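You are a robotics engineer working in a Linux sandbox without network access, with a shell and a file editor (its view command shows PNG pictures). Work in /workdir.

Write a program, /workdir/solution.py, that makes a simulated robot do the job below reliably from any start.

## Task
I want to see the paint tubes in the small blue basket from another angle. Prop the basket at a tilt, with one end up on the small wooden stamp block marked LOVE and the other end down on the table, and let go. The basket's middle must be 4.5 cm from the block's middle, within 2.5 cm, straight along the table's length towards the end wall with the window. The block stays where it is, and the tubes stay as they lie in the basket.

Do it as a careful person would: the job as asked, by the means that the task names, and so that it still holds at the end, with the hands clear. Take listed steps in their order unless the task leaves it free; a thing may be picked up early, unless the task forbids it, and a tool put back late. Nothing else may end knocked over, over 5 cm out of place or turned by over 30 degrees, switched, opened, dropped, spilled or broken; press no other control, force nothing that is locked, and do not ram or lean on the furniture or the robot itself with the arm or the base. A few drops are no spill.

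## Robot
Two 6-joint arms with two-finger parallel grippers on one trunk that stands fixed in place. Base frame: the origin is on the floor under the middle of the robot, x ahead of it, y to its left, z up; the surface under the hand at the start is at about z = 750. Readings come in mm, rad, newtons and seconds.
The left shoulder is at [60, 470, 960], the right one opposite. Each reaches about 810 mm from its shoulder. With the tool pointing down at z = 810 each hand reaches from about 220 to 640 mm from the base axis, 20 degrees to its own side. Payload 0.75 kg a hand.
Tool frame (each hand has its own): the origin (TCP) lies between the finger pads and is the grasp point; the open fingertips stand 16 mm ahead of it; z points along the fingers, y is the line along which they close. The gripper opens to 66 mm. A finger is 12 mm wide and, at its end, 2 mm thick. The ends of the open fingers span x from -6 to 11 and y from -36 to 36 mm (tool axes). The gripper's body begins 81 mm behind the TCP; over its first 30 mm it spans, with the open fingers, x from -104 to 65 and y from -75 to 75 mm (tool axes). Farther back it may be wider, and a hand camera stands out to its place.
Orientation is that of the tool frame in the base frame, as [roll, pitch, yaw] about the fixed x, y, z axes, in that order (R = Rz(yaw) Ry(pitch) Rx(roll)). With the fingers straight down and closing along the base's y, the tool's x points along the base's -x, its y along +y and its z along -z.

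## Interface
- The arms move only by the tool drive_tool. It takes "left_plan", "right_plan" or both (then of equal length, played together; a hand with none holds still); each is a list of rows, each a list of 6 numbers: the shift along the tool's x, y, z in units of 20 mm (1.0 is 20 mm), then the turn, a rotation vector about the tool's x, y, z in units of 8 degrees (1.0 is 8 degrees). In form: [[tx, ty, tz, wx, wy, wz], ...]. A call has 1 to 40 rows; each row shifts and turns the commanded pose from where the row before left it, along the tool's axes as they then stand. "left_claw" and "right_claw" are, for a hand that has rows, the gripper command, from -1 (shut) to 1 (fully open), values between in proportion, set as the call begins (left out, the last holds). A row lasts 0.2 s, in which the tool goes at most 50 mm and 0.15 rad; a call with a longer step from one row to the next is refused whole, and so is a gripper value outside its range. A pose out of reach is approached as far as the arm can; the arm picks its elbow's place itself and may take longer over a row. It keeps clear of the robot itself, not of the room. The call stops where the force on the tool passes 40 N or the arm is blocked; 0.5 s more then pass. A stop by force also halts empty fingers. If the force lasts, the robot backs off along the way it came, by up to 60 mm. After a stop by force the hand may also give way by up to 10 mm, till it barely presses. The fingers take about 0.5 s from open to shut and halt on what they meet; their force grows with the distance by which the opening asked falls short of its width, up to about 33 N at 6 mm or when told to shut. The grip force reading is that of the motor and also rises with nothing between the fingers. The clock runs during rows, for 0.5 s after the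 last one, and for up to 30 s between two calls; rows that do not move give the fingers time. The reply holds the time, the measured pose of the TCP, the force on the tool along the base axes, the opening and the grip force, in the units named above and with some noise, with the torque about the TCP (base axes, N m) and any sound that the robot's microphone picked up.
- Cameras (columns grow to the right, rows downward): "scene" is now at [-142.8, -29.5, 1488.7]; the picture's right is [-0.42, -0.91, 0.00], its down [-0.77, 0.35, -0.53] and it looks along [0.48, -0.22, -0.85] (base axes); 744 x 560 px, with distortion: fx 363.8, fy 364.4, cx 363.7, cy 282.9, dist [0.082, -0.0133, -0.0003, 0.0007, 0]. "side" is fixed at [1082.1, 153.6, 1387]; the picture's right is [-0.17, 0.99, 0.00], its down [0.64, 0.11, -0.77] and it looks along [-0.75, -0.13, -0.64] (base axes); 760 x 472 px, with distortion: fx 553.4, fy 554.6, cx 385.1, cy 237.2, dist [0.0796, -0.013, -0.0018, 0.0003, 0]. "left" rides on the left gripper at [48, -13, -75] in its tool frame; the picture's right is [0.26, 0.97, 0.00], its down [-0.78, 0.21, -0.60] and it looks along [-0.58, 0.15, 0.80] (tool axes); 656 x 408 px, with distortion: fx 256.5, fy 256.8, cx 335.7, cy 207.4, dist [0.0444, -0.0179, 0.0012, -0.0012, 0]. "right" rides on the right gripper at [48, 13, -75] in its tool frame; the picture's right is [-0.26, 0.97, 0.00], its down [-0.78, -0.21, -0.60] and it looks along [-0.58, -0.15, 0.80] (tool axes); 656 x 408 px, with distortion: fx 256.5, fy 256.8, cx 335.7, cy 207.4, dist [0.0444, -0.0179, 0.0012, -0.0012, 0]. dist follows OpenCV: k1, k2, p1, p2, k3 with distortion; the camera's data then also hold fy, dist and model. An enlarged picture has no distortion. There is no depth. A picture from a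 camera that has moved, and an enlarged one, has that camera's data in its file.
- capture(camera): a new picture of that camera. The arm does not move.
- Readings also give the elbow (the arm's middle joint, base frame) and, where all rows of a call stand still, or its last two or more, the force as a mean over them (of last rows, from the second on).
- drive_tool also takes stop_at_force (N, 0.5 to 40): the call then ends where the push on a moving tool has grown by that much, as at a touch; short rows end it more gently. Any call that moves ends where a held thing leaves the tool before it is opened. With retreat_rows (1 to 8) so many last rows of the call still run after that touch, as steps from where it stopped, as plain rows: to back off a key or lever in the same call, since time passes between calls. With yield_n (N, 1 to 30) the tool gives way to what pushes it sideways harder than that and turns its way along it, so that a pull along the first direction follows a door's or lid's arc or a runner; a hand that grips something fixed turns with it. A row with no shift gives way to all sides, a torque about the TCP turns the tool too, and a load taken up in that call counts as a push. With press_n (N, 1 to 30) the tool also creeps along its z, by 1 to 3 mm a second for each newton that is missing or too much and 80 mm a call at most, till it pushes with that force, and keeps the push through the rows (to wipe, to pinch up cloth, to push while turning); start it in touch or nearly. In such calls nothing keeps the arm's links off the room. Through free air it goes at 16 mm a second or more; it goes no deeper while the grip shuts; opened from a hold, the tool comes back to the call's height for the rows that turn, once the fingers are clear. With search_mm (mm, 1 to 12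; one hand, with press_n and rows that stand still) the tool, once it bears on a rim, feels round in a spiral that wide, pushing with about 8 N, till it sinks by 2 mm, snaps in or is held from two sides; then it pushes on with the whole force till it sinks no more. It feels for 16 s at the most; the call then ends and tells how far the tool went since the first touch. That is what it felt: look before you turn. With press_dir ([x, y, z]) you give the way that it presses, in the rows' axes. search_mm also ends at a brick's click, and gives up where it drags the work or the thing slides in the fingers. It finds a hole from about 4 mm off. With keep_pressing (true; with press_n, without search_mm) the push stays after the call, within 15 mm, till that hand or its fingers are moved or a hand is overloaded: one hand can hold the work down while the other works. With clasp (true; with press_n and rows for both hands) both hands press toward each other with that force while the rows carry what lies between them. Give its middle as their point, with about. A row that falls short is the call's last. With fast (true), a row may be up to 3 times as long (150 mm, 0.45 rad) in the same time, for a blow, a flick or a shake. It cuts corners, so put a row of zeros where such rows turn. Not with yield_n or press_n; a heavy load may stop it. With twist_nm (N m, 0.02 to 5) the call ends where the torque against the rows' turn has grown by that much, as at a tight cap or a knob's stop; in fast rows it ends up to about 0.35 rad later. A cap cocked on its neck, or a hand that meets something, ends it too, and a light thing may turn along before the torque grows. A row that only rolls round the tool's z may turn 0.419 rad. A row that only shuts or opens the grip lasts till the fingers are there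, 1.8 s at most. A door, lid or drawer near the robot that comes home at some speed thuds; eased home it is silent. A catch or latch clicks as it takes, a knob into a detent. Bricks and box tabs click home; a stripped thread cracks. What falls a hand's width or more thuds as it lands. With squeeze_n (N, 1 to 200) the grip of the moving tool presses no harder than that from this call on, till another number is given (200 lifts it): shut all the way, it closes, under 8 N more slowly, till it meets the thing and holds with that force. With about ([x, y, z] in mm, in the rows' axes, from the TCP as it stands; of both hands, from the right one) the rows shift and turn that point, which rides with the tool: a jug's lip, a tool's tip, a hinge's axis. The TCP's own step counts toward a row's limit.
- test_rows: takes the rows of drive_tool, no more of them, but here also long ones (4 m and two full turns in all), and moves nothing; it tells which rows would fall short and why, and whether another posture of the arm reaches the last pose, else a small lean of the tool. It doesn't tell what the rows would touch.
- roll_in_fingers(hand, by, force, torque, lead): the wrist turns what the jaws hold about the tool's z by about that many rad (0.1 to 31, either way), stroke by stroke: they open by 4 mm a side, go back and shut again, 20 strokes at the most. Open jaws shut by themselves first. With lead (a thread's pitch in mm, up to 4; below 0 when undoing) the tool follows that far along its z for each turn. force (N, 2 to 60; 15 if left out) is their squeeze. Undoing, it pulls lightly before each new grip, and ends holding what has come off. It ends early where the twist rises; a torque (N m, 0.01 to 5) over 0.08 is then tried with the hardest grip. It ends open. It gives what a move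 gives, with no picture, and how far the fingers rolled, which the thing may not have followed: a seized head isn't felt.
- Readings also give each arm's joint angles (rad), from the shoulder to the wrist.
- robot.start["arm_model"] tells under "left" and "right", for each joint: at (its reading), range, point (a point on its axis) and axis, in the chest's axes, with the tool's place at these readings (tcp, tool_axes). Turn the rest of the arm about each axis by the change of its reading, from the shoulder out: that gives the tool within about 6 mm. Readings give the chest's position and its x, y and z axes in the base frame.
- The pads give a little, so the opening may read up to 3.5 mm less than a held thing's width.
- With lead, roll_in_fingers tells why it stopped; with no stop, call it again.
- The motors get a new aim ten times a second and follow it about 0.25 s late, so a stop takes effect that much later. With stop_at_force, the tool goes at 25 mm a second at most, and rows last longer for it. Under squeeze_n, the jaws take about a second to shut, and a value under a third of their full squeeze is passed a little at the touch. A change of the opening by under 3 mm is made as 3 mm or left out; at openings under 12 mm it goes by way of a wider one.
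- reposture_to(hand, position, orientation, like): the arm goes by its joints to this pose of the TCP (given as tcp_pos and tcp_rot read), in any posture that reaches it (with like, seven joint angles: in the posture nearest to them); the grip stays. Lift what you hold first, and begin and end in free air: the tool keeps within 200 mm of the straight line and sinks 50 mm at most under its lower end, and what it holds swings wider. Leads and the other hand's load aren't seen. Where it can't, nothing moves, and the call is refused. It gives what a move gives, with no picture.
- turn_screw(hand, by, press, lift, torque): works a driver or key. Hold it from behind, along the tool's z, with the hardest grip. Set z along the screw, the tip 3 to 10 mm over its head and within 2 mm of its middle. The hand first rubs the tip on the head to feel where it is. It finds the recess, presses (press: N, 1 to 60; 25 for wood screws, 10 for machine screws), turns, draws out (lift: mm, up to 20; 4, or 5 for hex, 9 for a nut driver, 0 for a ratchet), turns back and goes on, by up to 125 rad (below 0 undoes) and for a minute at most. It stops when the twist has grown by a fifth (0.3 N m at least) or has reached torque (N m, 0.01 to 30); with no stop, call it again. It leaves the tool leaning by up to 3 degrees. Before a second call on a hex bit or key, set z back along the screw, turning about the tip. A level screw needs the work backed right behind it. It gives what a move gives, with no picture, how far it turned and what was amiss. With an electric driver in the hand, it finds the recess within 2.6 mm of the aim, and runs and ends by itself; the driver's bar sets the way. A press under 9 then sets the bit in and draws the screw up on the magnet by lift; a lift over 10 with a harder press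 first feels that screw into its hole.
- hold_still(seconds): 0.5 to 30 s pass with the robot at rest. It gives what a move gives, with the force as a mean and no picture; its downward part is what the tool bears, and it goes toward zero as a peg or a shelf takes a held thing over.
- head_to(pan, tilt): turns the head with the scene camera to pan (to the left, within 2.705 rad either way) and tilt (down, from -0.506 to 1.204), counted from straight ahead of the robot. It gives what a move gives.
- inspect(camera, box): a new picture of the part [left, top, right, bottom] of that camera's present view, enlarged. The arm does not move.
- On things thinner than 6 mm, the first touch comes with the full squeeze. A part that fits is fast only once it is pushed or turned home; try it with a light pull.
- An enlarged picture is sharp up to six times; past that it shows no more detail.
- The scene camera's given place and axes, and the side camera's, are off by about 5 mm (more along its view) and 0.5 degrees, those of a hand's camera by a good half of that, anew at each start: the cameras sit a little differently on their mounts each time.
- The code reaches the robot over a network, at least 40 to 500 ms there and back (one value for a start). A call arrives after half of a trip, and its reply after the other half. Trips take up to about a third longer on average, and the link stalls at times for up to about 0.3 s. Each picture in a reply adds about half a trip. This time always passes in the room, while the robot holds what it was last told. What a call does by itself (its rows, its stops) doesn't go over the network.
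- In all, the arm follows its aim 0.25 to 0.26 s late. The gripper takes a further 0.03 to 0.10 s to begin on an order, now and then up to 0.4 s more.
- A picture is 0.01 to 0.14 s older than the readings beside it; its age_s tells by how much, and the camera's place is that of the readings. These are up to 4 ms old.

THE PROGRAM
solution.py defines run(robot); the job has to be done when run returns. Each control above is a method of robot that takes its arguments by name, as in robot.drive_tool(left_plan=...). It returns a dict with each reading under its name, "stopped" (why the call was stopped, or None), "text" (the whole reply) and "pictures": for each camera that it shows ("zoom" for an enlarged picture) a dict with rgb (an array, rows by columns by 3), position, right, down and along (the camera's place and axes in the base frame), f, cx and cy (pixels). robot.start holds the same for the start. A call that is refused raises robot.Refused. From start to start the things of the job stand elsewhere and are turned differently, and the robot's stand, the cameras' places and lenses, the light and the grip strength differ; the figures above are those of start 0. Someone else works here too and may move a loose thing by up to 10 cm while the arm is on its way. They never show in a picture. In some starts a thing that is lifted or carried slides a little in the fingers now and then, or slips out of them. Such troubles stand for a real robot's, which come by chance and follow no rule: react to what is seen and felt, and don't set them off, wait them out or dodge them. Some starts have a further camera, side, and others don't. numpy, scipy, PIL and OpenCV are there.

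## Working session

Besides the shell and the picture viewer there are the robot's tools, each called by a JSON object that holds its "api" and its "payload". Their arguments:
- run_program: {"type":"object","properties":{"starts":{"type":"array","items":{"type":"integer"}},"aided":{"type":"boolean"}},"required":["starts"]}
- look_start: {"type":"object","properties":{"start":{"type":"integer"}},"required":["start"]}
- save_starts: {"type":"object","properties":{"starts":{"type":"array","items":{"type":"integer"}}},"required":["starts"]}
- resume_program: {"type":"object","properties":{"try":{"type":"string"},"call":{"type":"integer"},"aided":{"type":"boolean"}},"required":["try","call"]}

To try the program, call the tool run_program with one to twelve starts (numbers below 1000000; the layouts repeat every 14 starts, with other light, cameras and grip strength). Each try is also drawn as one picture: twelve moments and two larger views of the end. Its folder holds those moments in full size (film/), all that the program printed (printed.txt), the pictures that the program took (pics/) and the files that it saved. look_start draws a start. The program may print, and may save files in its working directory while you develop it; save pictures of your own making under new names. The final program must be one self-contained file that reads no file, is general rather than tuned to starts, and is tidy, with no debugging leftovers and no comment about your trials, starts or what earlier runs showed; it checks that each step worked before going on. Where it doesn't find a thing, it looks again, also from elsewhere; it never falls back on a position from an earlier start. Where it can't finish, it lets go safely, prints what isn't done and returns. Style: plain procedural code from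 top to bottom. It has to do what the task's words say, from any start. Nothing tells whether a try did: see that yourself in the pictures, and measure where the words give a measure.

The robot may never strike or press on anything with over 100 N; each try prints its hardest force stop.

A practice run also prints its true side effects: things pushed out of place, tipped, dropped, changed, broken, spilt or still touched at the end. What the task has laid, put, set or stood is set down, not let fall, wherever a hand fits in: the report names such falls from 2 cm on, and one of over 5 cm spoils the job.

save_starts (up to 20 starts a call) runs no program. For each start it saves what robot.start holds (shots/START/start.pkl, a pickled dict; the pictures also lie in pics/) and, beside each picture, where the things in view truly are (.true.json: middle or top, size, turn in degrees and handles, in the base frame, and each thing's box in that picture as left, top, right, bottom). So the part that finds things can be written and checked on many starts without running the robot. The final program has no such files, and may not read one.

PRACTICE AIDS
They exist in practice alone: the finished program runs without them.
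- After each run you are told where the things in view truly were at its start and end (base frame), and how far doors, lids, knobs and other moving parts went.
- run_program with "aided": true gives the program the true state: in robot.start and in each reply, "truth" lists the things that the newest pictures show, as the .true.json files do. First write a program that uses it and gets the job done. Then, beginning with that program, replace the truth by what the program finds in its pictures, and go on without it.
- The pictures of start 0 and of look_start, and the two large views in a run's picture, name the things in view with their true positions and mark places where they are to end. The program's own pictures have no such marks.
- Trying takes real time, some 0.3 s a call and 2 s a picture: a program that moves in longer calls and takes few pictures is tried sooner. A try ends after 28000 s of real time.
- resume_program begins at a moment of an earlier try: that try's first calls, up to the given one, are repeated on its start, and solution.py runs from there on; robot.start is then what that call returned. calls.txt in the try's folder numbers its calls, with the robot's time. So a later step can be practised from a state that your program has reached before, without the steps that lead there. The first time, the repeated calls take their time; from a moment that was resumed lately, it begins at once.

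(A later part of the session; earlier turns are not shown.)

View /workdir/pics/m0.png

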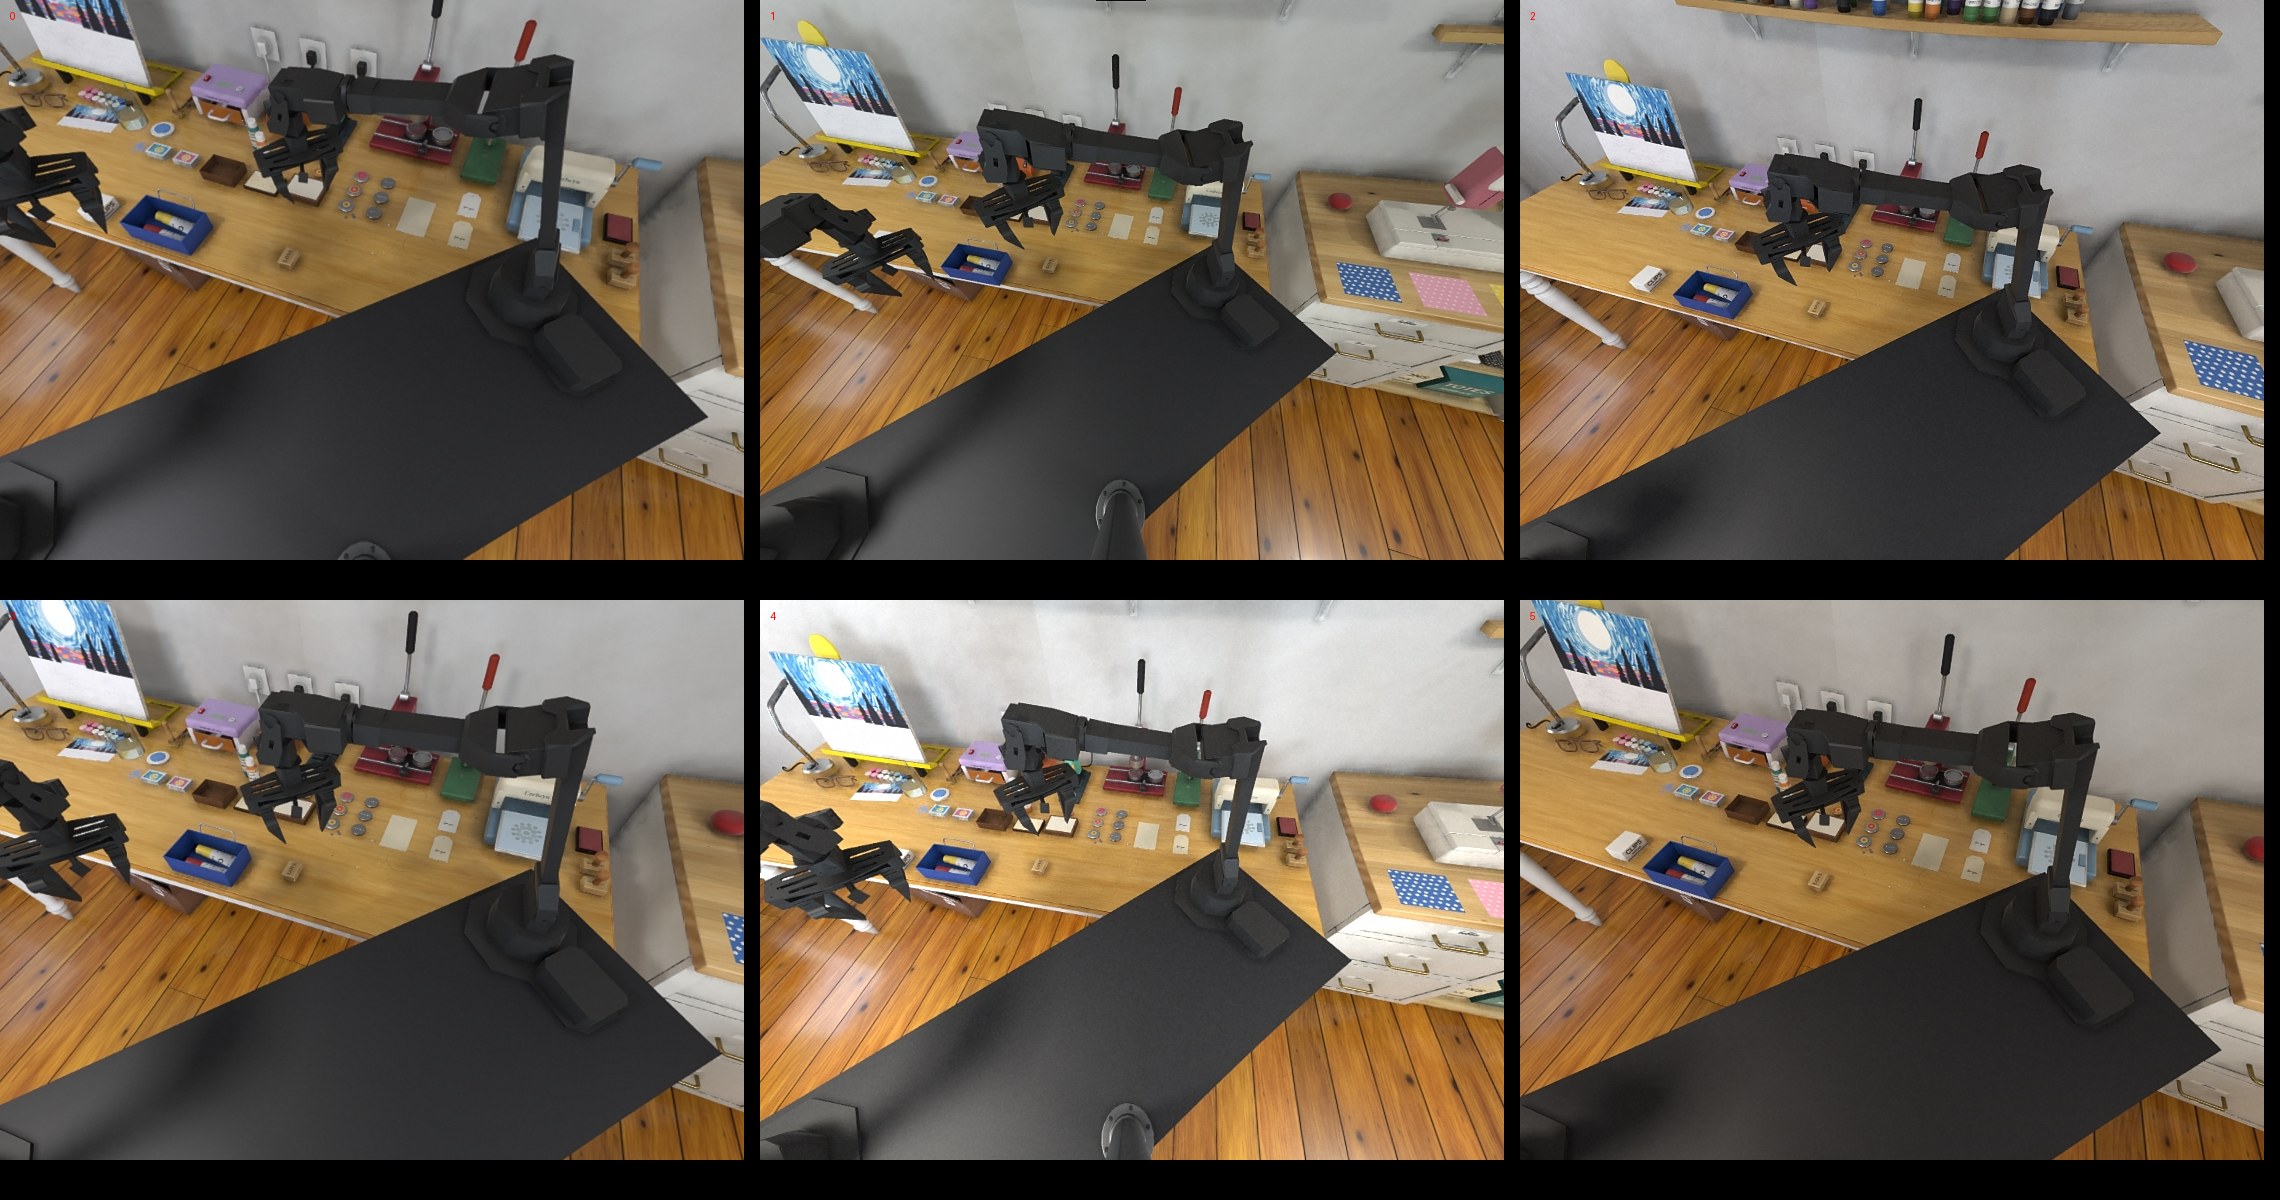

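View /workdir/pics/m1.png

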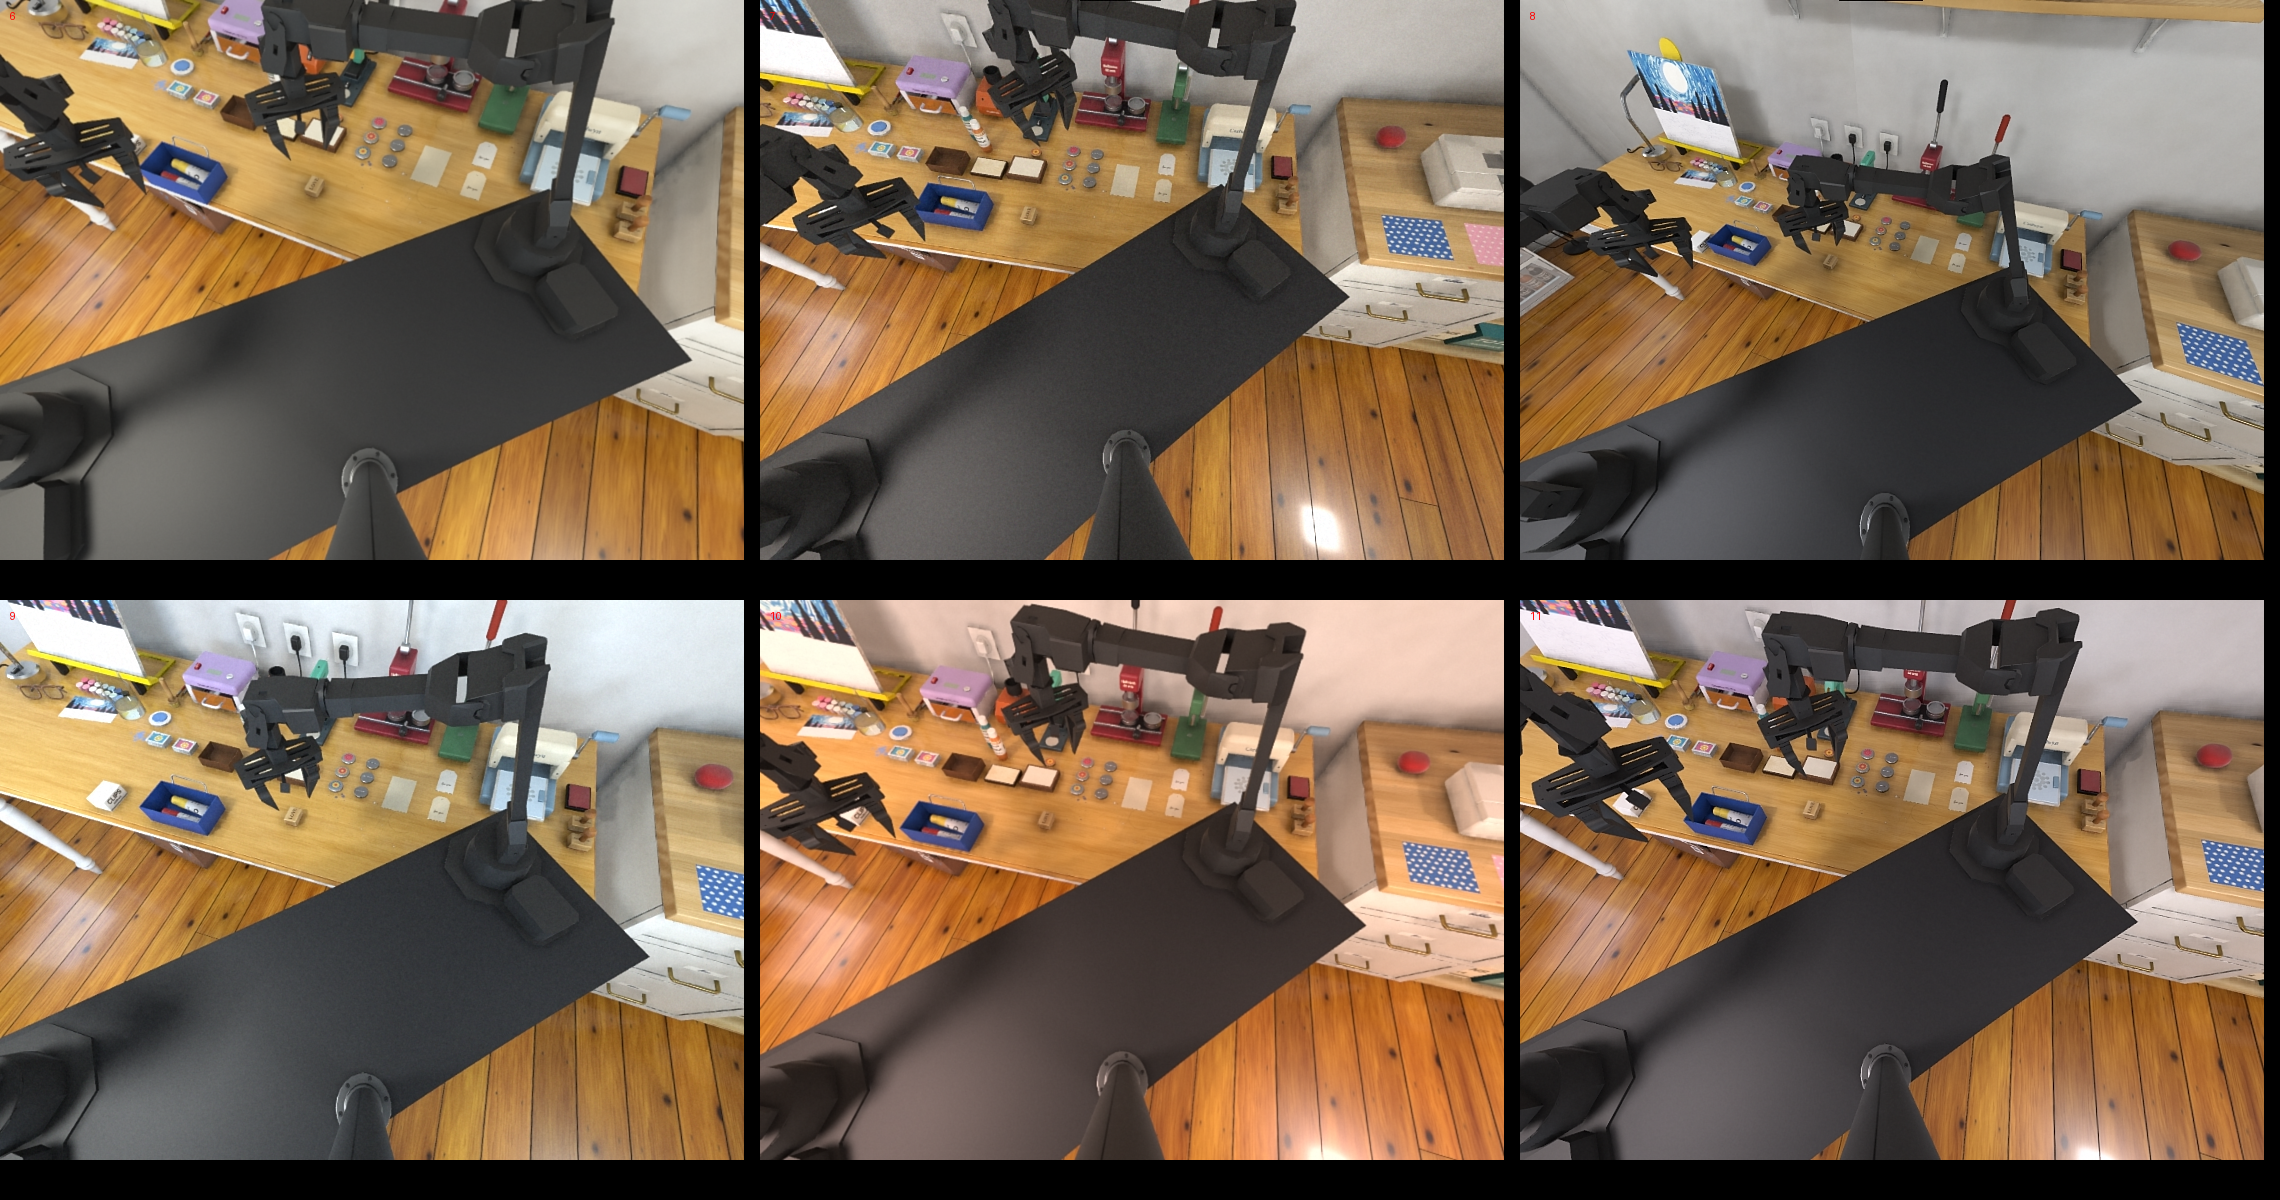

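```bash
cd /workdir; cat > solution.py <<'E'
import numpy as np, cv2
def proj(p, X):
    d=np.array(X,float)-p['position']
    x,y,z=d@p['right'],d@p['down'],d@p['along']
    return p['cx']+p['f']*x/z, p['cy']+p['f']*y/z
def run(robot):
    s=robot.start
    print(s.get('truth'))
    for cam in ('scene','side'):
        p=s['pictures'][cam]
        for X,r in (((627,152,789),70),((412,-82,762),40)):
            u,v=proj(p,X)
            if cam=='side': r*=1.5
            o=robot.inspect(camera=cam,box=[int(u-r),int(v-r*.75),int(u+r),min(int(v+r*.75),p['rgb'].shape[0])])
            z=o['pictures']['zoom']
            print({k:(v if k!='rgb' else v.shape) for k,v in z.items()}, list(o['pictures']))
    for pan in (0.8,-2.3):
        o=robot.head_to(pan=pan,tilt=0.2)
        print(o['text'], list(o.get('pictures',{})))
        o=robot.capture(camera='scene')
    o=robot.test_rows(left_plan=[[0,0,1,0,0,0],[-15,0,5,0,0,0]])
    print(o)
    o=robot.drive_tool(left_plan=[[0,0,0.5,0,0,0]]*2)
    print(o['text'],list(o['pictures']), [k for k in o])
E
```

```text
(no output)
```

{"api": "run_program", "payload": {"starts": [0], "aided": true}}

```text
start 0: the program ran to its end; ended at 9 s after 10 calls; force stops 0; side effects: none; picture: runs/002_start0/film.png
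truly, at the start (base frame, mm): small basket middle [627.0, 152.0, 789.0], turned -45.0 degrees; craft table top [467.0, -325.0, 750.0], turned -45.0 degrees; rubber stamp middle [412.0, -82.0, 762.0], turned -45.0 degrees; badge front middle [523.0, -283.0, 754.0], turned -135.0 degrees; badge back middle [467.0, -339.0, 753.0], turned -135.0 degrees; gift box lid middle [619.0, -201.0, 760.0], turned -135.0 degrees; badge front middle [566.0, -325.0, 754.0], turned -135.0 degrees; badge back middle [509.0, -382.0, 753.0], turned -135.0 degrees; plain card middle [410.0, -438.0, 750.0], turned -135.0 degrees; wooden rosette middle [672.0, -261.0, 754.0], turned -135.0 degrees; wooden plaque middle [693.0, -106.0, 756.0], turned -135.0 degrees; badge front middle [608.0, -367.0, 754.0], turned -135.0 degrees; badge back middle [552.0, -424.0, 753.0], turned -135.0 degrees; paint tube middle [607.0, 174.0, 767.0], turned -45.0 degrees; paint tube middle [639.0, 142.0, 767.0], turned -45.0 degrees; separated paint bottle middle [774.0, -138.0, 800.0], turned -135.0 degrees
truly, at the end (base frame, mm): small basket middle [627.0, 152.0, 789.0], turned -45.0 degrees; craft table top [467.0, -325.0, 750.0], turned -45.0 degrees; rubber stamp middle [412.0, -82.0, 762.0], turned -45.0 degrees; badge front middle [523.0, -283.0, 754.0], turned -135.0 degrees; badge back middle [467.0, -339.0, 753.0], turned -135.0 degrees; gift box lid middle [619.0, -201.0, 760.0], turned -135.0 degrees; badge front middle [566.0, -325.0, 754.0], turned -135.0 degrees; badge back middle [509.0, -382.0, 753.0], turned -135.0 degrees; plain card middle [410.0, -438.0, 750.0], turned -135.0 degrees; paint tube middle [607.0, 174.0, 767.0], turned -45.0 degrees; wooden rosette middle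 [672.0, -261.0, 754.0], turned -135.0 degrees; wooden plaque middle [693.0, -106.0, 756.0], turned -135.0 degrees; badge front middle [608.0, -367.0, 754.0], turned -135.0 degrees; badge back middle [552.0, -424.0, 753.0], turned -135.0 degrees; paint tube middle [639.0, 142.0, 767.0], turned -45.0 degrees; separated paint bottle middle [774.0, -138.0, 800.0], turned -135.0 degrees
, 'centre': [509.0, -382.0, 753.0], 'size': [43.0, 42.0, 7.0], 'yaw': -135.0, 'tilt': 0, 'foot_top_z': [750.0, 757.0]}, {'name': 'plain card', 'centre': [410.0, -438.0, 750.0], 'size': [76.0, 127.0, 1.0], 'yaw': -135.0, 'tilt': 0, 'foot_top_z': [750.0, 751.0]}, {'name': 'wooden rosette', 'centre': [672.0, -261.0, 754.0], 'size': [36.0, 35.0, 8.0], 'yaw': -135.0, 'tilt': 0, 'foot_top_z': [750.0, 758.0]}, {'name': 'wooden plaque', 'centre': [693.0, -106.0, 756.0], 'size': [100.0, 70.0, 12.0], 'yaw': -135.0, 'tilt': 0, 'foot_top_z': [750.0, 762.0]}, {'name': 'badge front', 'centre': [608.0, -367.0, 754.0], 'size': [45.0, 45.0, 8.0], 'yaw': -135.0, 'tilt': 0, 'foot_top_z': [750.0, 758.0]}, {'name': 'badge back', 'centre': [552.0, -424.0, 753.0], 'size': [43.0, 42.0, 7.0], 'yaw': -135.0, 'tilt': 0, 'foot_top_z': [750.0, 757.0]}, {'name': 'paint tube', 'centre': [607.0, 174.0, 767.0], 'size': [38.0, 104.0, 27.0], 'yaw': -45.0, 'tilt': 0, 'foot_top_z': [753.0, 780.0]}, {'name': 'paint tube', 'centre': [639.0, 142.0, 767.0], 'size': [38.0, 104.0, 27.0], 'yaw': -45.0, 'tilt': 0, 'foot_top_z': [753.0, 780.0]}, {'name': 'separated paint bottle', 'centre': [774.0, -138.0, 800.0], 'size': [34.0, 34.0, 100.0], 'yaw': -135.0, 'tilt': 0, 'foot_top_z': [750.0, 850.0]}], 'pictures': {}}
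clock: 8.6
left_tcp_pos: [362.2, 209.1, 1041.6]
left_tcp_rot: [3.135, -0.01, 3.14]
left_force: [7.1, -6.8, 6.3]
left_moment: [0.27, 0.27, 0.02]
left_finger_gap: 65.9
left_grasp_force: 0.1
left_joint angles: [0.712, 0.143, 0.0, 1.452, 0.002, 1.56, 0.709]
left_elbow: [137.0, 404.1, 1248.0]
right_tcp_pos: [388.0, -154.9, 979.2]
right_tcp_rot: [-3.135, -0.009, -3.138]
right_force: [-1.8, -1.8, -1.9]
right_moment: [0.18, -0.16, 0.02]
right_finger_gap: 65.9
right_grasp_force: 0.1
right_joint angles: [0.764, 0.356, 0.0, 1.354, 0.002, 1.443, 0.761]
right_elbow: [175.9, -358.8, 1220.9]
left joints allow a turn about the tool's z of: [3.665, -2.269]
chest position: [0.0, -0.1, 959.8]
chest axes: [[1.0, 0.0, 0.0], [0.0, 1.0, 0.0], [0.0, 0.0, 1.0]]
head pan, tilt: [-2.299, 0.199] [] ['stopped', 'text', 'clock', 'left_tcp_pos', 'left_tcp_rot', 'left_force', 'left_moment', 'left_finger_gap', 'left_grasp_force', 'left_joint angles', 'left_elbow', 'right_tcp_pos', 'right_tcp_rot', 'right_force', 'right_moment', 'right_finger_gap', 'right_grasp_force', 'right_joint angles', 'right_elbow', "left joints allow a turn about the tool's z of", 'chest position', 'chest axes', 'head pan, tilt', 'truth', 'pictures']
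```

```bash
cd /workdir; ls -R runs/002_start0 | head -60; cat runs/002_start0/calls.txt; cut -c1-700 runs/002_start0/printed.txt | head -40; python3 -c "
from PIL import Image
import glob
fs=sorted(glob.glob('runs/002_start0/pics/*.png'))
for f in fs: print(f, Image.open(f).size)
"
```

```text
runs/002_start0:
calls.txt
film
film.png
pics
printed.txt
solution.py

runs/002_start0/film:
00_0s.png
01_0s.png
02_4s.png
03_4s.png
04_4s.png
05_4s.png
06_7s.png
07_7s.png
08_7s.png
09_7s.png
10_9s.png
11_9s.png

runs/002_start0/pics:
000_left.json
000_left.png
000_right.json
000_right.png
000_scene.json
000_scene.png
000_side.json
000_side.png
001_zoom.json
001_zoom.png
002_zoom.json
002_zoom.png
003_zoom.json
003_zoom.png
004_zoom.json
004_zoom.png
006_scene.json
006_scene.png
008_scene.json
008_scene.png
1 0.2 s inspect
2 0.5 s inspect
3 0.8 s inspect
4 1.2 s inspect
5 3.3 s head_to
6 3.5 s capture
7 6.9 s head_to
8 7.2 s capture
9 7.5 s test_rows
10 8.6 s drive_tool
[{'name': 'small basket', 'centre': [627.0, 152.0, 789.0], 'size': [115.0, 170.0, 78.0], 'yaw': -45.0, 'tilt': 0, 'foot_top_z': [750.0, 828.0]}, {'name': 'craft table', 'top': [467.0, -325.0, 750.0], 'size': [560.0, 1240.0], 'yaw': -45.0}, {'name': 'rubber stamp', 'centre': [412.0, -82.0, 762.0], 'size': [50.0, 36.0, 24.0], 'yaw': -45.0, 'tilt': 0, 'foot_top_z': [750.0, 774.0]}, {'name': 'badge front', 'centre': [523.0, -283.0, 754.0], 'size': [45.0, 45.0, 8.0], 'yaw': -135.0, 'tilt': 0, 'foot_top_z': [750.0, 758.0]}, {'name': 'badge back', 'centre': [467.0, -339.0, 753.0], 'size': [43.0, 42.0, 7.0], 'yaw': -135.0, 'tilt': 0, 'foot_top_z': [750.0, 757.0]}, {'name': 'gift box lid', 'centre': 
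{'position': array([-142.8,  -29.4, 1488.7]), 'right': array([-0.416 , -0.9094,  0.    ]), 'down': array([-0.7726,  0.3534, -0.5274]), 'along': array([ 0.4796, -0.2194, -0.8496]), 'f': 1986.1, 'cx': 1389.1, 'cy': 626.7, 'age_s': 0.035, 'rgb': (564, 744, 3)} ['zoom']
{'position': array([-142.8,  -29.4, 1488.7]), 'right': array([-0.416 , -0.9094,  0.    ]), 'down': array([-0.7726,  0.3534, -0.5274]), 'along': array([ 0.4796, -0.2194, -0.8496]), 'f': 3416.0, 'cx': 1069.2, 'cy': 533.5, 'age_s': 0.026, 'rgb': (564, 744, 3)} ['zoom']
{'position': array([1082.1,  153.6, 1387. ]), 'right': array([-0.1655,  0.9862,  0.    ]), 'down': array([ 0.6351,  0.1066, -0.7651]), 'along': array([-0.7545, -0.1266, -0.6439]), 'f': 1686.6, 'cx': 211.3, 'cy': -147.7, 'age_s': 0.048, 'rgb': (473, 760, 3)} ['zoom']
{'position': array([1082.1,  153.6, 1387. ]), 'right': array([-0.1655,  0.9862,  0.    ]), 'down': array([ 0.6351,  0.1066, -0.7651]), 'along': array([-0.7545, -0.1266, -0.6439]), 'f': 2913.6, 'cx': 758.1, 'cy': 153.3, 'age_s': 0.043, 'rgb': (473, 760, 3)} ['zoom']
clock: 3.3
left_tcp_pos: [362.0, 209.5, 1058.7]
left_tcp_rot: [3.133, -0.01, 3.14]
left_force: [-0.2, -0.2, -0.5]
left_moment: [0.01, 0.01, 0.0]
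left_finger_gap: 65.9
left_grasp_force: 0.0
left_joint angles: [0.712, 0.143, 0.0, 1.395, 0.002, 1.618, 0.709]
left_elbow: [137.2, 403.0, 1247.9]
right_tcp_pos: [388.0, -155.0, 979.0]
right_tcp_rot: [-3.135, -0.009, -3.14]
right_force: [-4.9, -5.0, -3.0]
right_moment: [0.28, -0.25, 0.02]
right_finger_gap: 65.9
right_grasp_force: 0.0
right_joint angles: [0.764, 0.354, 0.0, 1.356, 0.002, 1.442, 0.761]
right_elbow: [175.9, -358.8, 1220.9]
chest position: [0.0, -0.1, 959.8]
chest axes: [[1.0, 0.0, 0.0], [0.0, 1.0, 0.0], [0.0, 0.0, 1.0]]
head pan, tilt: [0.799, 0.199] []
clock: 6.9
left_tcp_pos: [362.0, 209.4, 1058.6]
left_tcp_rot: [3.133, -0.01, 3.14]
left_force: [-0.5, -0.3, -0.5]
left_moment: [-0.03, 0.04, 0.01]
left_finger_gap: 65.9
left_grasp_force: 0.0
left_joint angles: [0.712, 0.143, 0.0, 1.395, 0.002, 1.618, 0.709]
left_elbow: [137.2, 403.0, 1247.9]
right_tcp_pos: [388.0, -155.0, 979.1]
right_tcp_rot: [-3.135, -0.009, -3.14]
right_force: [-1.3, -3.2, -1.6]
right_moment: [0.25, -0.16, 0.04]
right_finger_gap: 65.9
right_grasp_force: 0.1
runs/002_start0/pics/000_left.png (656, 408)
runs/002_start0/pics/000_right.png (656, 408)
runs/002_start0/pics/000_scene.png (744, 560)
runs/002_start0/pics/000_side.png (760, 472)
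runs/002_start0/pics/001_zoom.png (744, 564)
runs/002_start0/pics/002_zoom.png (744, 564)
runs/002_start0/pics/003_zoom.png (760, 473)
runs/002_start0/pics/004_zoom.png (760, 473)
runs/002_start0/pics/006_scene.png (744, 560)
runs/002_start0/pics/008_scene.png (744, 560)
```

```bash
cd /workdir; cat > mont.py <<'E'
import sys
from PIL import Image, ImageDraw
def mont(fs,out,cols=2,scale=1.0,label=True):
    ims=[Image.open(f).convert('RGB') if isinstance(f,str) else Image.fromarray(f) for f in fs]
    w=max(i.size[0] for i in ims);h=max(i.size[1] for i in ims)
    rows=(len(ims)+cols-1)//cols
    W=Image.new('RGB',(w*cols,h*rows))
    for k,im in enumerate(ims):
        if label and isinstance(fs[k],str): ImageDraw.Draw(im).text((4,4),fs[k][-34:],fill=(255,0,0))
        W.paste(im,((k%cols)*w,(k//cols)*h))
    if scale!=1: W=W.resize((int(W.size[0]*scale),int(W.size[1]*scale)),Image.LANCZOS)
    W.save(out)
if __name__=='__main__':
    mont(sys.argv[4:],sys.argv[1],int(sys.argv[2]),float(sys.argv[3]))
E
python3 mont.py pics/a.png 2 1 runs/002_start0/pics/00[1-4]_zoom.png;  python3 mont.py pics/b.png 2 0.7 runs/002_start0/pics/00[68]_scene.png; sed -n '/test\|reach/p' runs/002_start0/printed.txt | cut -c1-600
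```

```text
{'stopped': None, 'text': 'left hand would fall short: row 2 (row 2: the arm is stretched; short by 102.0 mm and 0.0 rad; no clear posture reaches the last pose from here)', 'left hand would fall short': 'row 2 (row 2: the arm is stretched; short by 102.0 mm and 0.0 rad; no clear posture reaches the last pose from here)', 'truth': [{'name': 'small basket', 'centre': [627.0, 152.0, 789.0], 'size': [115.0, 170.0, 78.0], 'yaw': -45.0, 'tilt': 0, 'foot_top_z': [750.0, 828.0]}, {'name': 'craft table', 'top': [467.0, -325.0, 750.0], 'size': [560.0, 1240.0], 'yaw': -45.0}, {'name': 'rubber stamp', 'c
```

View /workdir/pics/a.png

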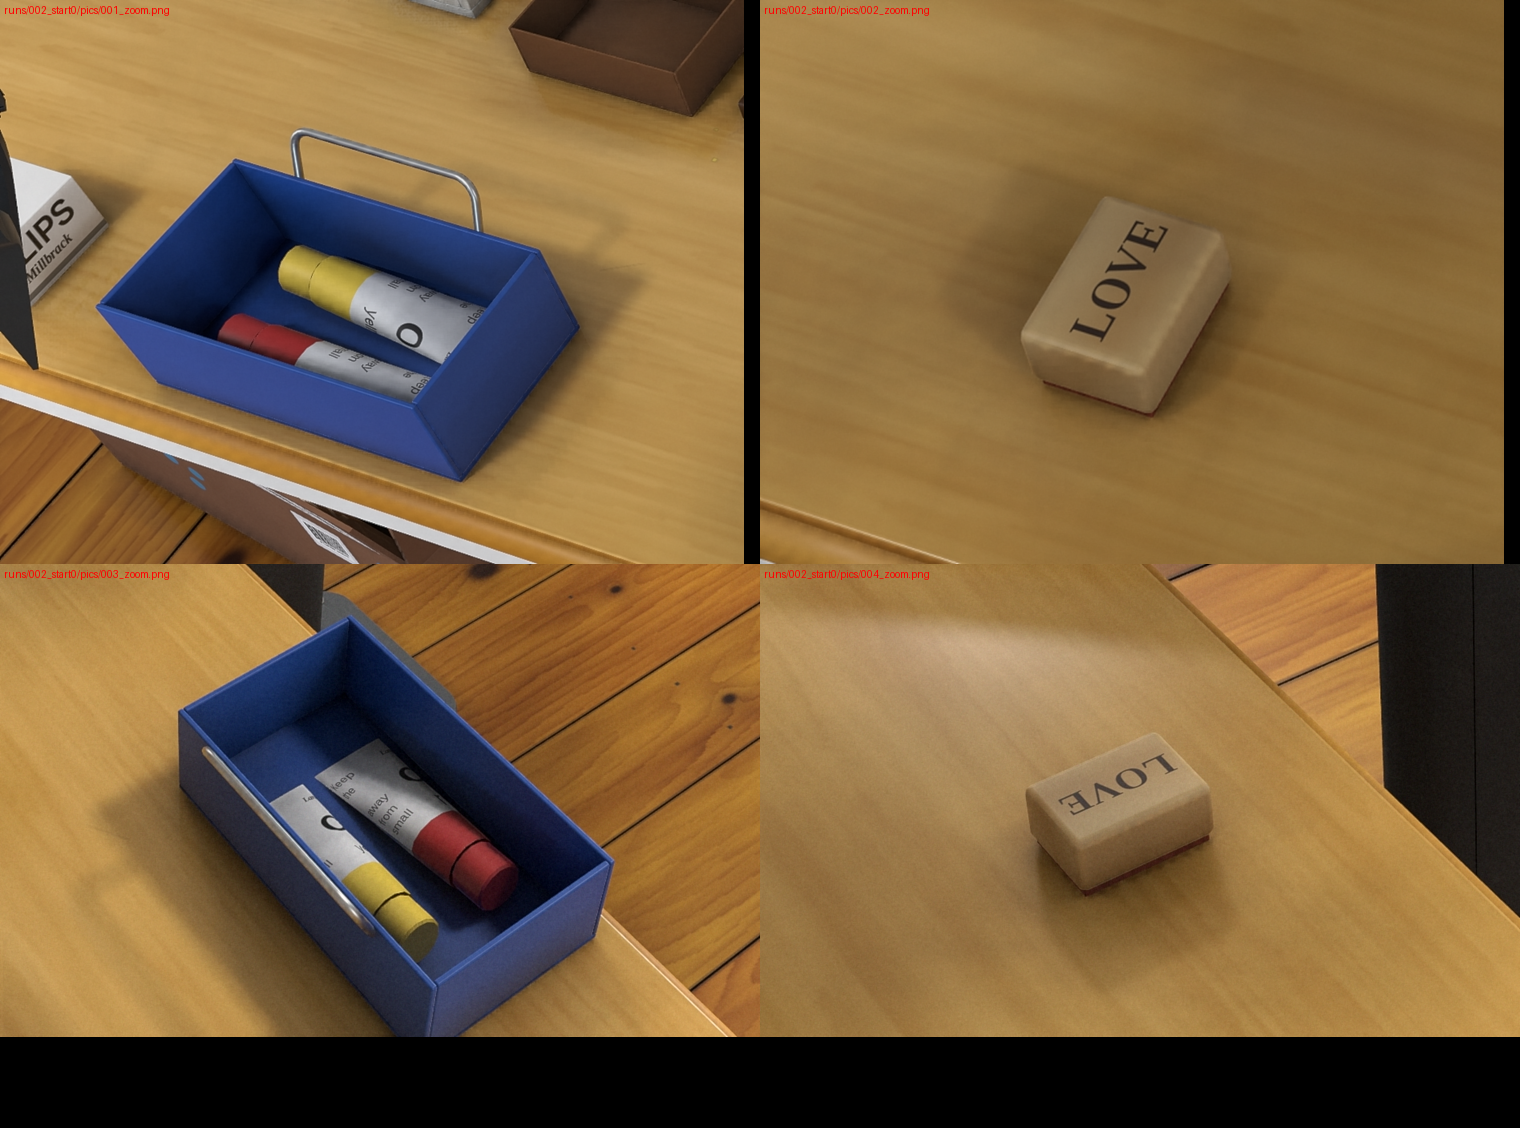

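View /workdir/pics/b.png

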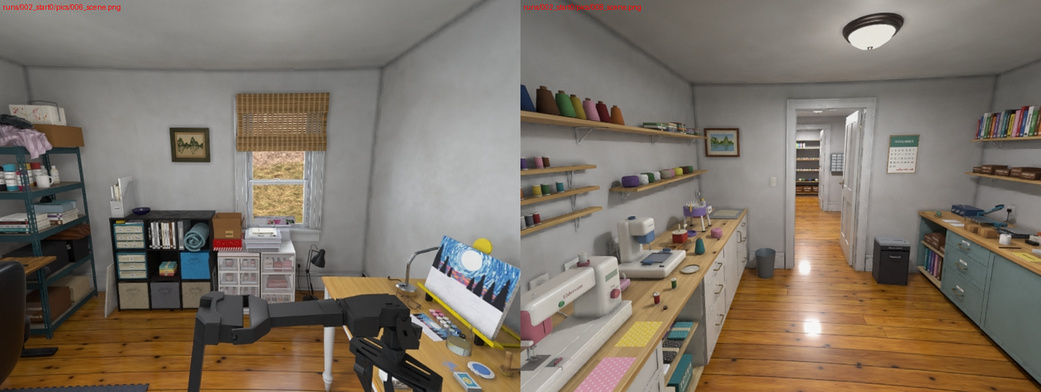

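```bash
cd /workdir; cat > dims.py <<'E'
import json, numpy as np
from scipy.optimize import least_squares
from scipy.spatial.transform import Rotation as Ro
def cam(f):
    c=json.load(open(f)); c['R']=np.array([c['right'],c['down'],c['along']]); return c
def proj(c,X):
    d=(X-np.array(c['position']))@c['R'].T
    return np.c_[c['cx']+c['f']*d[:,0]/d[:,2],c['cy']+c['f']*d[:,1]/d[:,2]]
c1=cam('runs/002_start0/pics/001_zoom.json');c2=cam('runs/002_start0/pics/003_zoom.json')
# basket axes: a along to window, b = left of it (toward the robot), z
S1=np.array([[1,1,1],[1,-1,1],[-1,-1,1],[-1,1,1],[1,1,0],[-1,1,0],[-1,-1,0]]);P1=np.array([(96,304),(235,159),(540,251),(413,406),(159,383),(461,482),(579,327)])
S2=np.array([[-1,1,1],[-1,-1,1],[1,1,1],[1,-1,1],[-1,-1,0],[1,1,0]]);P2=np.array([(349,617),(178,711),(614,861),(435,988),(181,787),(595,937)])-[0,564]
def res(p):
    r=[]
    for c,S,P,q in((c1,S1,P1,p[4:10]),(c2,S2,P2,p[10:16])):
        X=np.c_[S[:,0]*np.where(S[:,2],85,p[2]),S[:,1]*np.where(S[:,2],p[0],p[3]),S[:,2]*p[1]]
        X=Ro.from_rotvec(q[3:]).apply(X)+q[:3]
        r.append((proj(c,X)-P).ravel())
    return np.concatenate(r)
q=[627,152,750,0,0,np.pi/4]
o=least_squares(res,[50,55,85,50]+q+q);print(o.x.round(2),o.fun.round(1))
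E
python3 dims.py; python3 -c "
from PIL import Image
im=Image.open('shots/0/pics/000_side.png').crop((170,0,620,150)).resize((1350,450),Image.LANCZOS); im.save('pics/a.png')"
```

```text
[ 4.8980e+01  5.4060e+01  8.4580e+01  4.9290e+01  6.1809e+02  1.5946e+02
  7.4797e+02  1.0000e-02  1.0000e-02  7.9000e-01  6.2605e+02  1.5330e+02
  7.4932e+02 -0.0000e+00 -1.0000e-02  7.9000e-01] [-0.1  0.6 -0.2  0.3 -0.3 -0.5 -0.   0.4 -0.1 -0.8 -0.1 -0.9  0.8  0.9
 -0.1 -0.5  1.  -0.4  0.2  0.5 -0.4 -0.1 -0.6  1.1 -0.1 -0.6]
```

View /workdir/pics/a.png

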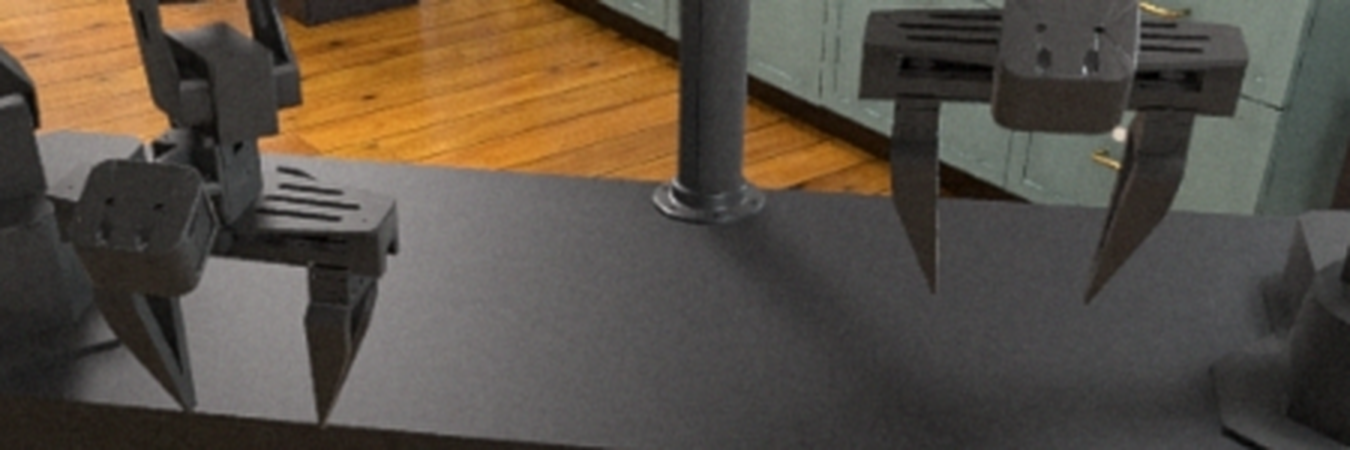

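```bash
cd /workdir; cat > lib0.py <<'E'
import numpy as np, cv2, pickle
from scipy.spatial.transform import Rotation as Ro
np.set_printoptions(precision=1,suppress=True,linewidth=200)
Z=np.array([0,0,1.])
def pose(o,h):
    return np.array(o[h+'_tcp_pos'],float),Ro.from_euler('xyz',o[h+'_tcp_rot']).as_matrix()
def rv(R): return Ro.from_matrix(R).as_rotvec()
def ex(w): return Ro.from_rotvec(w).as_matrix()
def rows(p0,R0,p1,R1,step=25,turn=0.1):
    w=rv(R0.T@R1); n=int(max(1,np.ceil(np.linalg.norm(p1-p0)/step),np.ceil(np.linalg.norm(w)/turn)))
    out=[];R=R0
    for i in range(n):
        out.append(list(map(float,np.r_[R.T@(p1-p0)/n/20,w/n/np.radians(8)]))); R=R@ex(w/n)
    return out
class Arm:
    def __init__(s,robot,h):
        s.r=robot;s.h=h;s.p,s.R=pose(robot.start,h);s.o=robot.start
    def go(s,p,R,step=25,turn=0.1,claw=None,still=1,**kw):
        p=np.array(p,float)
        rs=rows(s.p,s.R,p,R,step,turn)+[[0]*6]*still
        if claw is not None: kw[s.h+'_claw']=claw
        for i in range(0,len(rs),40):
            s.o=s.r.drive_tool(**{s.h+'_plan':rs[i:i+40]},**kw)
        s.p,s.R=p,R
        m,M=pose(s.o,s.h)
        print('t',s.o['clock'],'cmd',p,'err',m-p,np.degrees(rv(M@R.T)),'F',s.o[s.h+'_force'],'gap',s.o[s.h+'_finger_gap'],s.o[s.h+'_grasp_force'],s.o['stopped'] or '')
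        return s.o
def proj(p,X):
    d=np.array(X,float)-p['position']
    x,y,z=d@p['right'],d@p['down'],d@p['along']
    return p['cx']+p['f']*x/z, p['cy']+p['f']*y/z
def zoom(robot,p,cam,X,r):
    u,v=proj(p,X); r=r*p['f']/np.linalg.norm(X-p['position']); h,w=p['rgb'].shape[:2]
    return robot.inspect(camera=cam,box=[int(max(0,u-r)),int(max(0,v-r*h/w)),int(min(w,u+r)),int(min(h,v+r*h/w))])
def truth(o,*names):
    return [t for t in o.get('truth',[]) if t['name'] in names]
def show(o):
    print('   ',[(t['name'][:7],t['centre'],t['yaw'],t['tilt'],t['foot_top_z']) for t in truth(o,'small basket','rubber stamp','paint tube')])
E
cat lib0.py - > solution.py <<'E'
def run(robot):
    s=robot.start; L=Arm(robot,'left'); Rr=Arm(robot,'right')
    a=np.array([1,1,0])/2**.5; b=np.cross(Z,a)
    B=np.array(truth(s,'small basket')[0]['centre'])+7.5*b; B[2]=750
    S=np.array(truth(s,'rubber stamp')[0]['centre'])
    Rr.go([300,-330,1080],Rr.R)
    ph=np.radians(50)
    zt=-np.sin(ph)*b-np.cos(ph)*Z; xt=np.cos(ph)*b-np.sin(ph)*Z
    R=np.c_[xt,a,zt]
    G=B+83.5*a+43*Z
    def look(r=180):
        for cam in('scene','side'):
            o=zoom(robot,s['pictures'][cam],cam,L.p-40*a,r)
        robot.capture(camera='left'); show(o)
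    L.go(G+150*Z+60*b,R); look()
    L.go(G+70*Z,R,claw=0); look()
    for i in range(3): L.go(L.p,L.R)
    for i in range(5): L.go(L.p-1*Z,L.R)
    for i in range(5): L.go(L.p+1*Z,L.R)
    for i in range(5): L.go(L.p+2*a,L.R)
    for i in range(5): L.go(L.p-2*a,L.R)
    for i in range(5): L.go(L.p+2*b,L.R)
    for i in range(5): L.go(L.p-2*b,L.R)
    look(100)
E
```

```text
(no output)
```

{"api": "run_program", "payload": {"starts": [0], "aided": true}}

```text
start 0: the program ran to its end; ended at 49 s after 45 calls; force stops 0; side effects: none; picture: runs/003_start0/film.png
truly, at the start (base frame, mm): small basket middle [627.0, 152.0, 789.0], turned -45.0 degrees; craft table top [467.0, -325.0, 750.0], turned -45.0 degrees; rubber stamp middle [412.0, -82.0, 762.0], turned -45.0 degrees; badge front middle [523.0, -283.0, 754.0], turned -135.0 degrees; badge back middle [467.0, -339.0, 753.0], turned -135.0 degrees; gift box lid middle [619.0, -201.0, 760.0], turned -135.0 degrees; badge front middle [566.0, -325.0, 754.0], turned -135.0 degrees; badge back middle [509.0, -382.0, 753.0], turned -135.0 degrees; plain card middle [410.0, -438.0, 750.0], turned -135.0 degrees; wooden rosette middle [672.0, -261.0, 754.0], turned -135.0 degrees; wooden plaque middle [693.0, -106.0, 756.0], turned -135.0 degrees; badge front middle [608.0, -367.0, 754.0], turned -135.0 degrees; badge back middle [552.0, -424.0, 753.0], turned -135.0 degrees; paint tube middle [607.0, 174.0, 767.0], turned -45.0 degrees; paint tube middle [639.0, 142.0, 767.0], turned -45.0 degrees; separated paint bottle middle [774.0, -138.0, 800.0], turned -135.0 degrees
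truly, at the end (base frame, mm): small basket middle [627.0, 152.0, 789.0], turned -45.0 degrees; craft table top [467.0, -325.0, 750.0], turned -45.0 degrees; paint tube middle [607.0, 174.0, 767.0], turned -45.0 degrees; paint tube middle [639.0, 142.0, 767.0], turned -45.0 degrees; clip box middle [756.0, 304.0, 767.0], turned -45.0 degrees; filled resin mould middle [877.0, 71.0, 758.0], turned -135.0 degrees; kraft gift box middle [778.0, -14.0, 765.0], turned -135.0 degrees; filled resin mould middle [940.0, 135.0, 758.0], turned -135.0 degrees; wooden plaque middle [693.0, -106.0, 756.0], turned -135.0 degrees; plain card middle [410.0, -438.0, 750.0], turned -135.0 degrees; badge back middle [467.0, -339.0, 753.0], turned -135.0 degrees; separated paint bottle middle [774.0, -138.0, 800.0], turned -135.0 degrees; gift tag middle [308.0, -513.0, 751.0], turned -135.0 degrees; badge back middle [509.0, -382.0, 753.0], turned -135.0 degrees; separated paint bottle middle [842.0, -134.0, 800.0], turned -135.0 degrees; paint dish middle [1043.0, 110.0, 755.0], turned -45.0 degrees
 2.3] gap 33.1 0.0 
t 23.5 cmd [680.7 216.3 862. ] err [-1.2  0.4 -2.2] [-0.3  0.4  0.2] F [-18.2, 4.5, 1.8] gap 33.1 0.0 
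t 24.7 cmd [680.7 216.3 863. ] err [-1.1  0.4 -3.1] [-0.2  0.5  0.1] F [-17.6, 4.0, 1.8] gap 33.1 0.1 
t 25.8 cmd [682.2 217.8 863. ] err [-2.7 -1.2 -2.9] [-0.3  0.6 -0. ] F [-19.8, 4.0, 1.6] gap 33.1 0.1 
t 27.1 cmd [683.6 219.2 863. ] err [-2.  -1.6 -0.3] [-0.3  0.3  0. ] F [-21.2, 4.5, 3.4] gap 33.1 0.1 
t 28.3 cmd [685.  220.6 863. ] err [-1.8 -1.4  1.2] [-0.4  0.1  0. ] F [-18.0, 2.6, 3.6] gap 33.1 0.1 
t 29.4 cmd [686.4 222.  863. ] err [-1.8 -2.   0.4] [-0.3  0.2 -0.1] F [-23.2, 4.9, 3.8] gap 33.1 0.0 
t 30.5 cmd [687.8 223.4 863. ] err [-1.8 -2.1  0.7] [-0.3  0.2 -0.1] F [-23.7, 6.1, 3.8] gap 33.1 0.0 
t 31.6 cmd [686.4 222.  863. ] err [-0.3 -0.7  0.7] [-0.3  0.2 -0.1] F [-0.7, 0.3, 2.9] gap 33.1 0.1 
t 32.8 cmd [685.  220.6 863. ] err [1.  0.7 0.5] [-0.3  0.2  0. ] F [3.9, 0.1, 2.9] gap 33.1 0.1 
t 33.9 cmd [683.6 219.2 863. ] err [ 0.4 -0.1 -1.6] [-0.4  0.3 -0. ] F [12.5, -1.8, 1.7] gap 33.1 0.2 
t 35.0 cmd [682.2 217.8 863. ] err [ 0.3  0.1 -3.7] [-0.3  0.5  0. ] F [13.8, -3.0, 1.5] gap 33.1 0.0 
t 36.1 cmd [680.7 216.3 863. ] err [ 1.2 -0.2 -4.2] [-0.2  0.5  0. ] F [14.4, -2.5, 0.2] gap 33.1 0.0 
t 37.3 cmd [679.3 217.8 863. ] err [-0.3 -1.  -8.9] [-0.2  0.9  0.1] F [17.4, -3.8, -2.0] gap 33.1 0.1 
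t 38.4 cmd [677.9 219.2 863. ] err [ -1.   -2.2 -11.7] [-0.3  1.2 -0.1] F [19.1, -4.5, -3.2] gap 33.1 0.1 
t 39.5 cmd [676.5 220.6 863. ] err [ -2.6  -3.  -16.5] [-0.1  1.6 -0.3] F [19.9, -4.0, -5.5] gap 33.1 0.0 
t 40.7 cmd [675.1 222.  863. ] err [ -3.3  -2.4 -19.9] [-0.1  1.9 -0.3] F [23.0, -5.7, -6.5] gap 33.1 0.1 
t 41.8 cmd [673.7 223.4 863. ] err [ -3.2  -1.9 -22. ] [-0.   2.  -0.3] F [23.8, -6.3, -8.2] gap 33.1 0.1 
t 42.9 cmd [675.1 222.  863. ] err [ -4.6  -0.4 -21.8] [-0.   2.  -0.3] F [12.5, -2.6, -7.2] gap 33.1 0.1 
t 44.0 cmd [676.5 220.6 863. ] err [ -6.    1.6 -21.9] [ 0.   2.2 -0.1] F [-5.7, 2.8, -5.0] gap 33.1 0.1 
t 45.1 cmd [677.9 219.2 863. ] err [ -4.4   2.2 -17.6] [0.1 1.8 0.1] F [-9.3, 2.3, -3.4] gap 33.1 0.0 
t 46.3 cmd [679.3 217.8 863. ] err [ -2.8   2.5 -12.9] [-0.   1.3  0.2] F [-13.8, 3.9, -2.2] gap 33.1 0.1 
t 47.4 cmd [680.7 216.3 863. ] err [-1.7  1.7 -7.8] [-0.2  0.9  0.3] F [-17.9, 4.8, -0.2] gap 33.1 0.0 
    [('small b', [627.0, 152.0, 789.0], -45.0, 0, [750.0, 828.0]), ('paint t', [607.0, 174.0, 767.0], -45.0, 0, [753.0, 780.0]), ('paint t', [639.0, 142.0, 767.0], -45.0, 0, [753.0, 780.0])]
```

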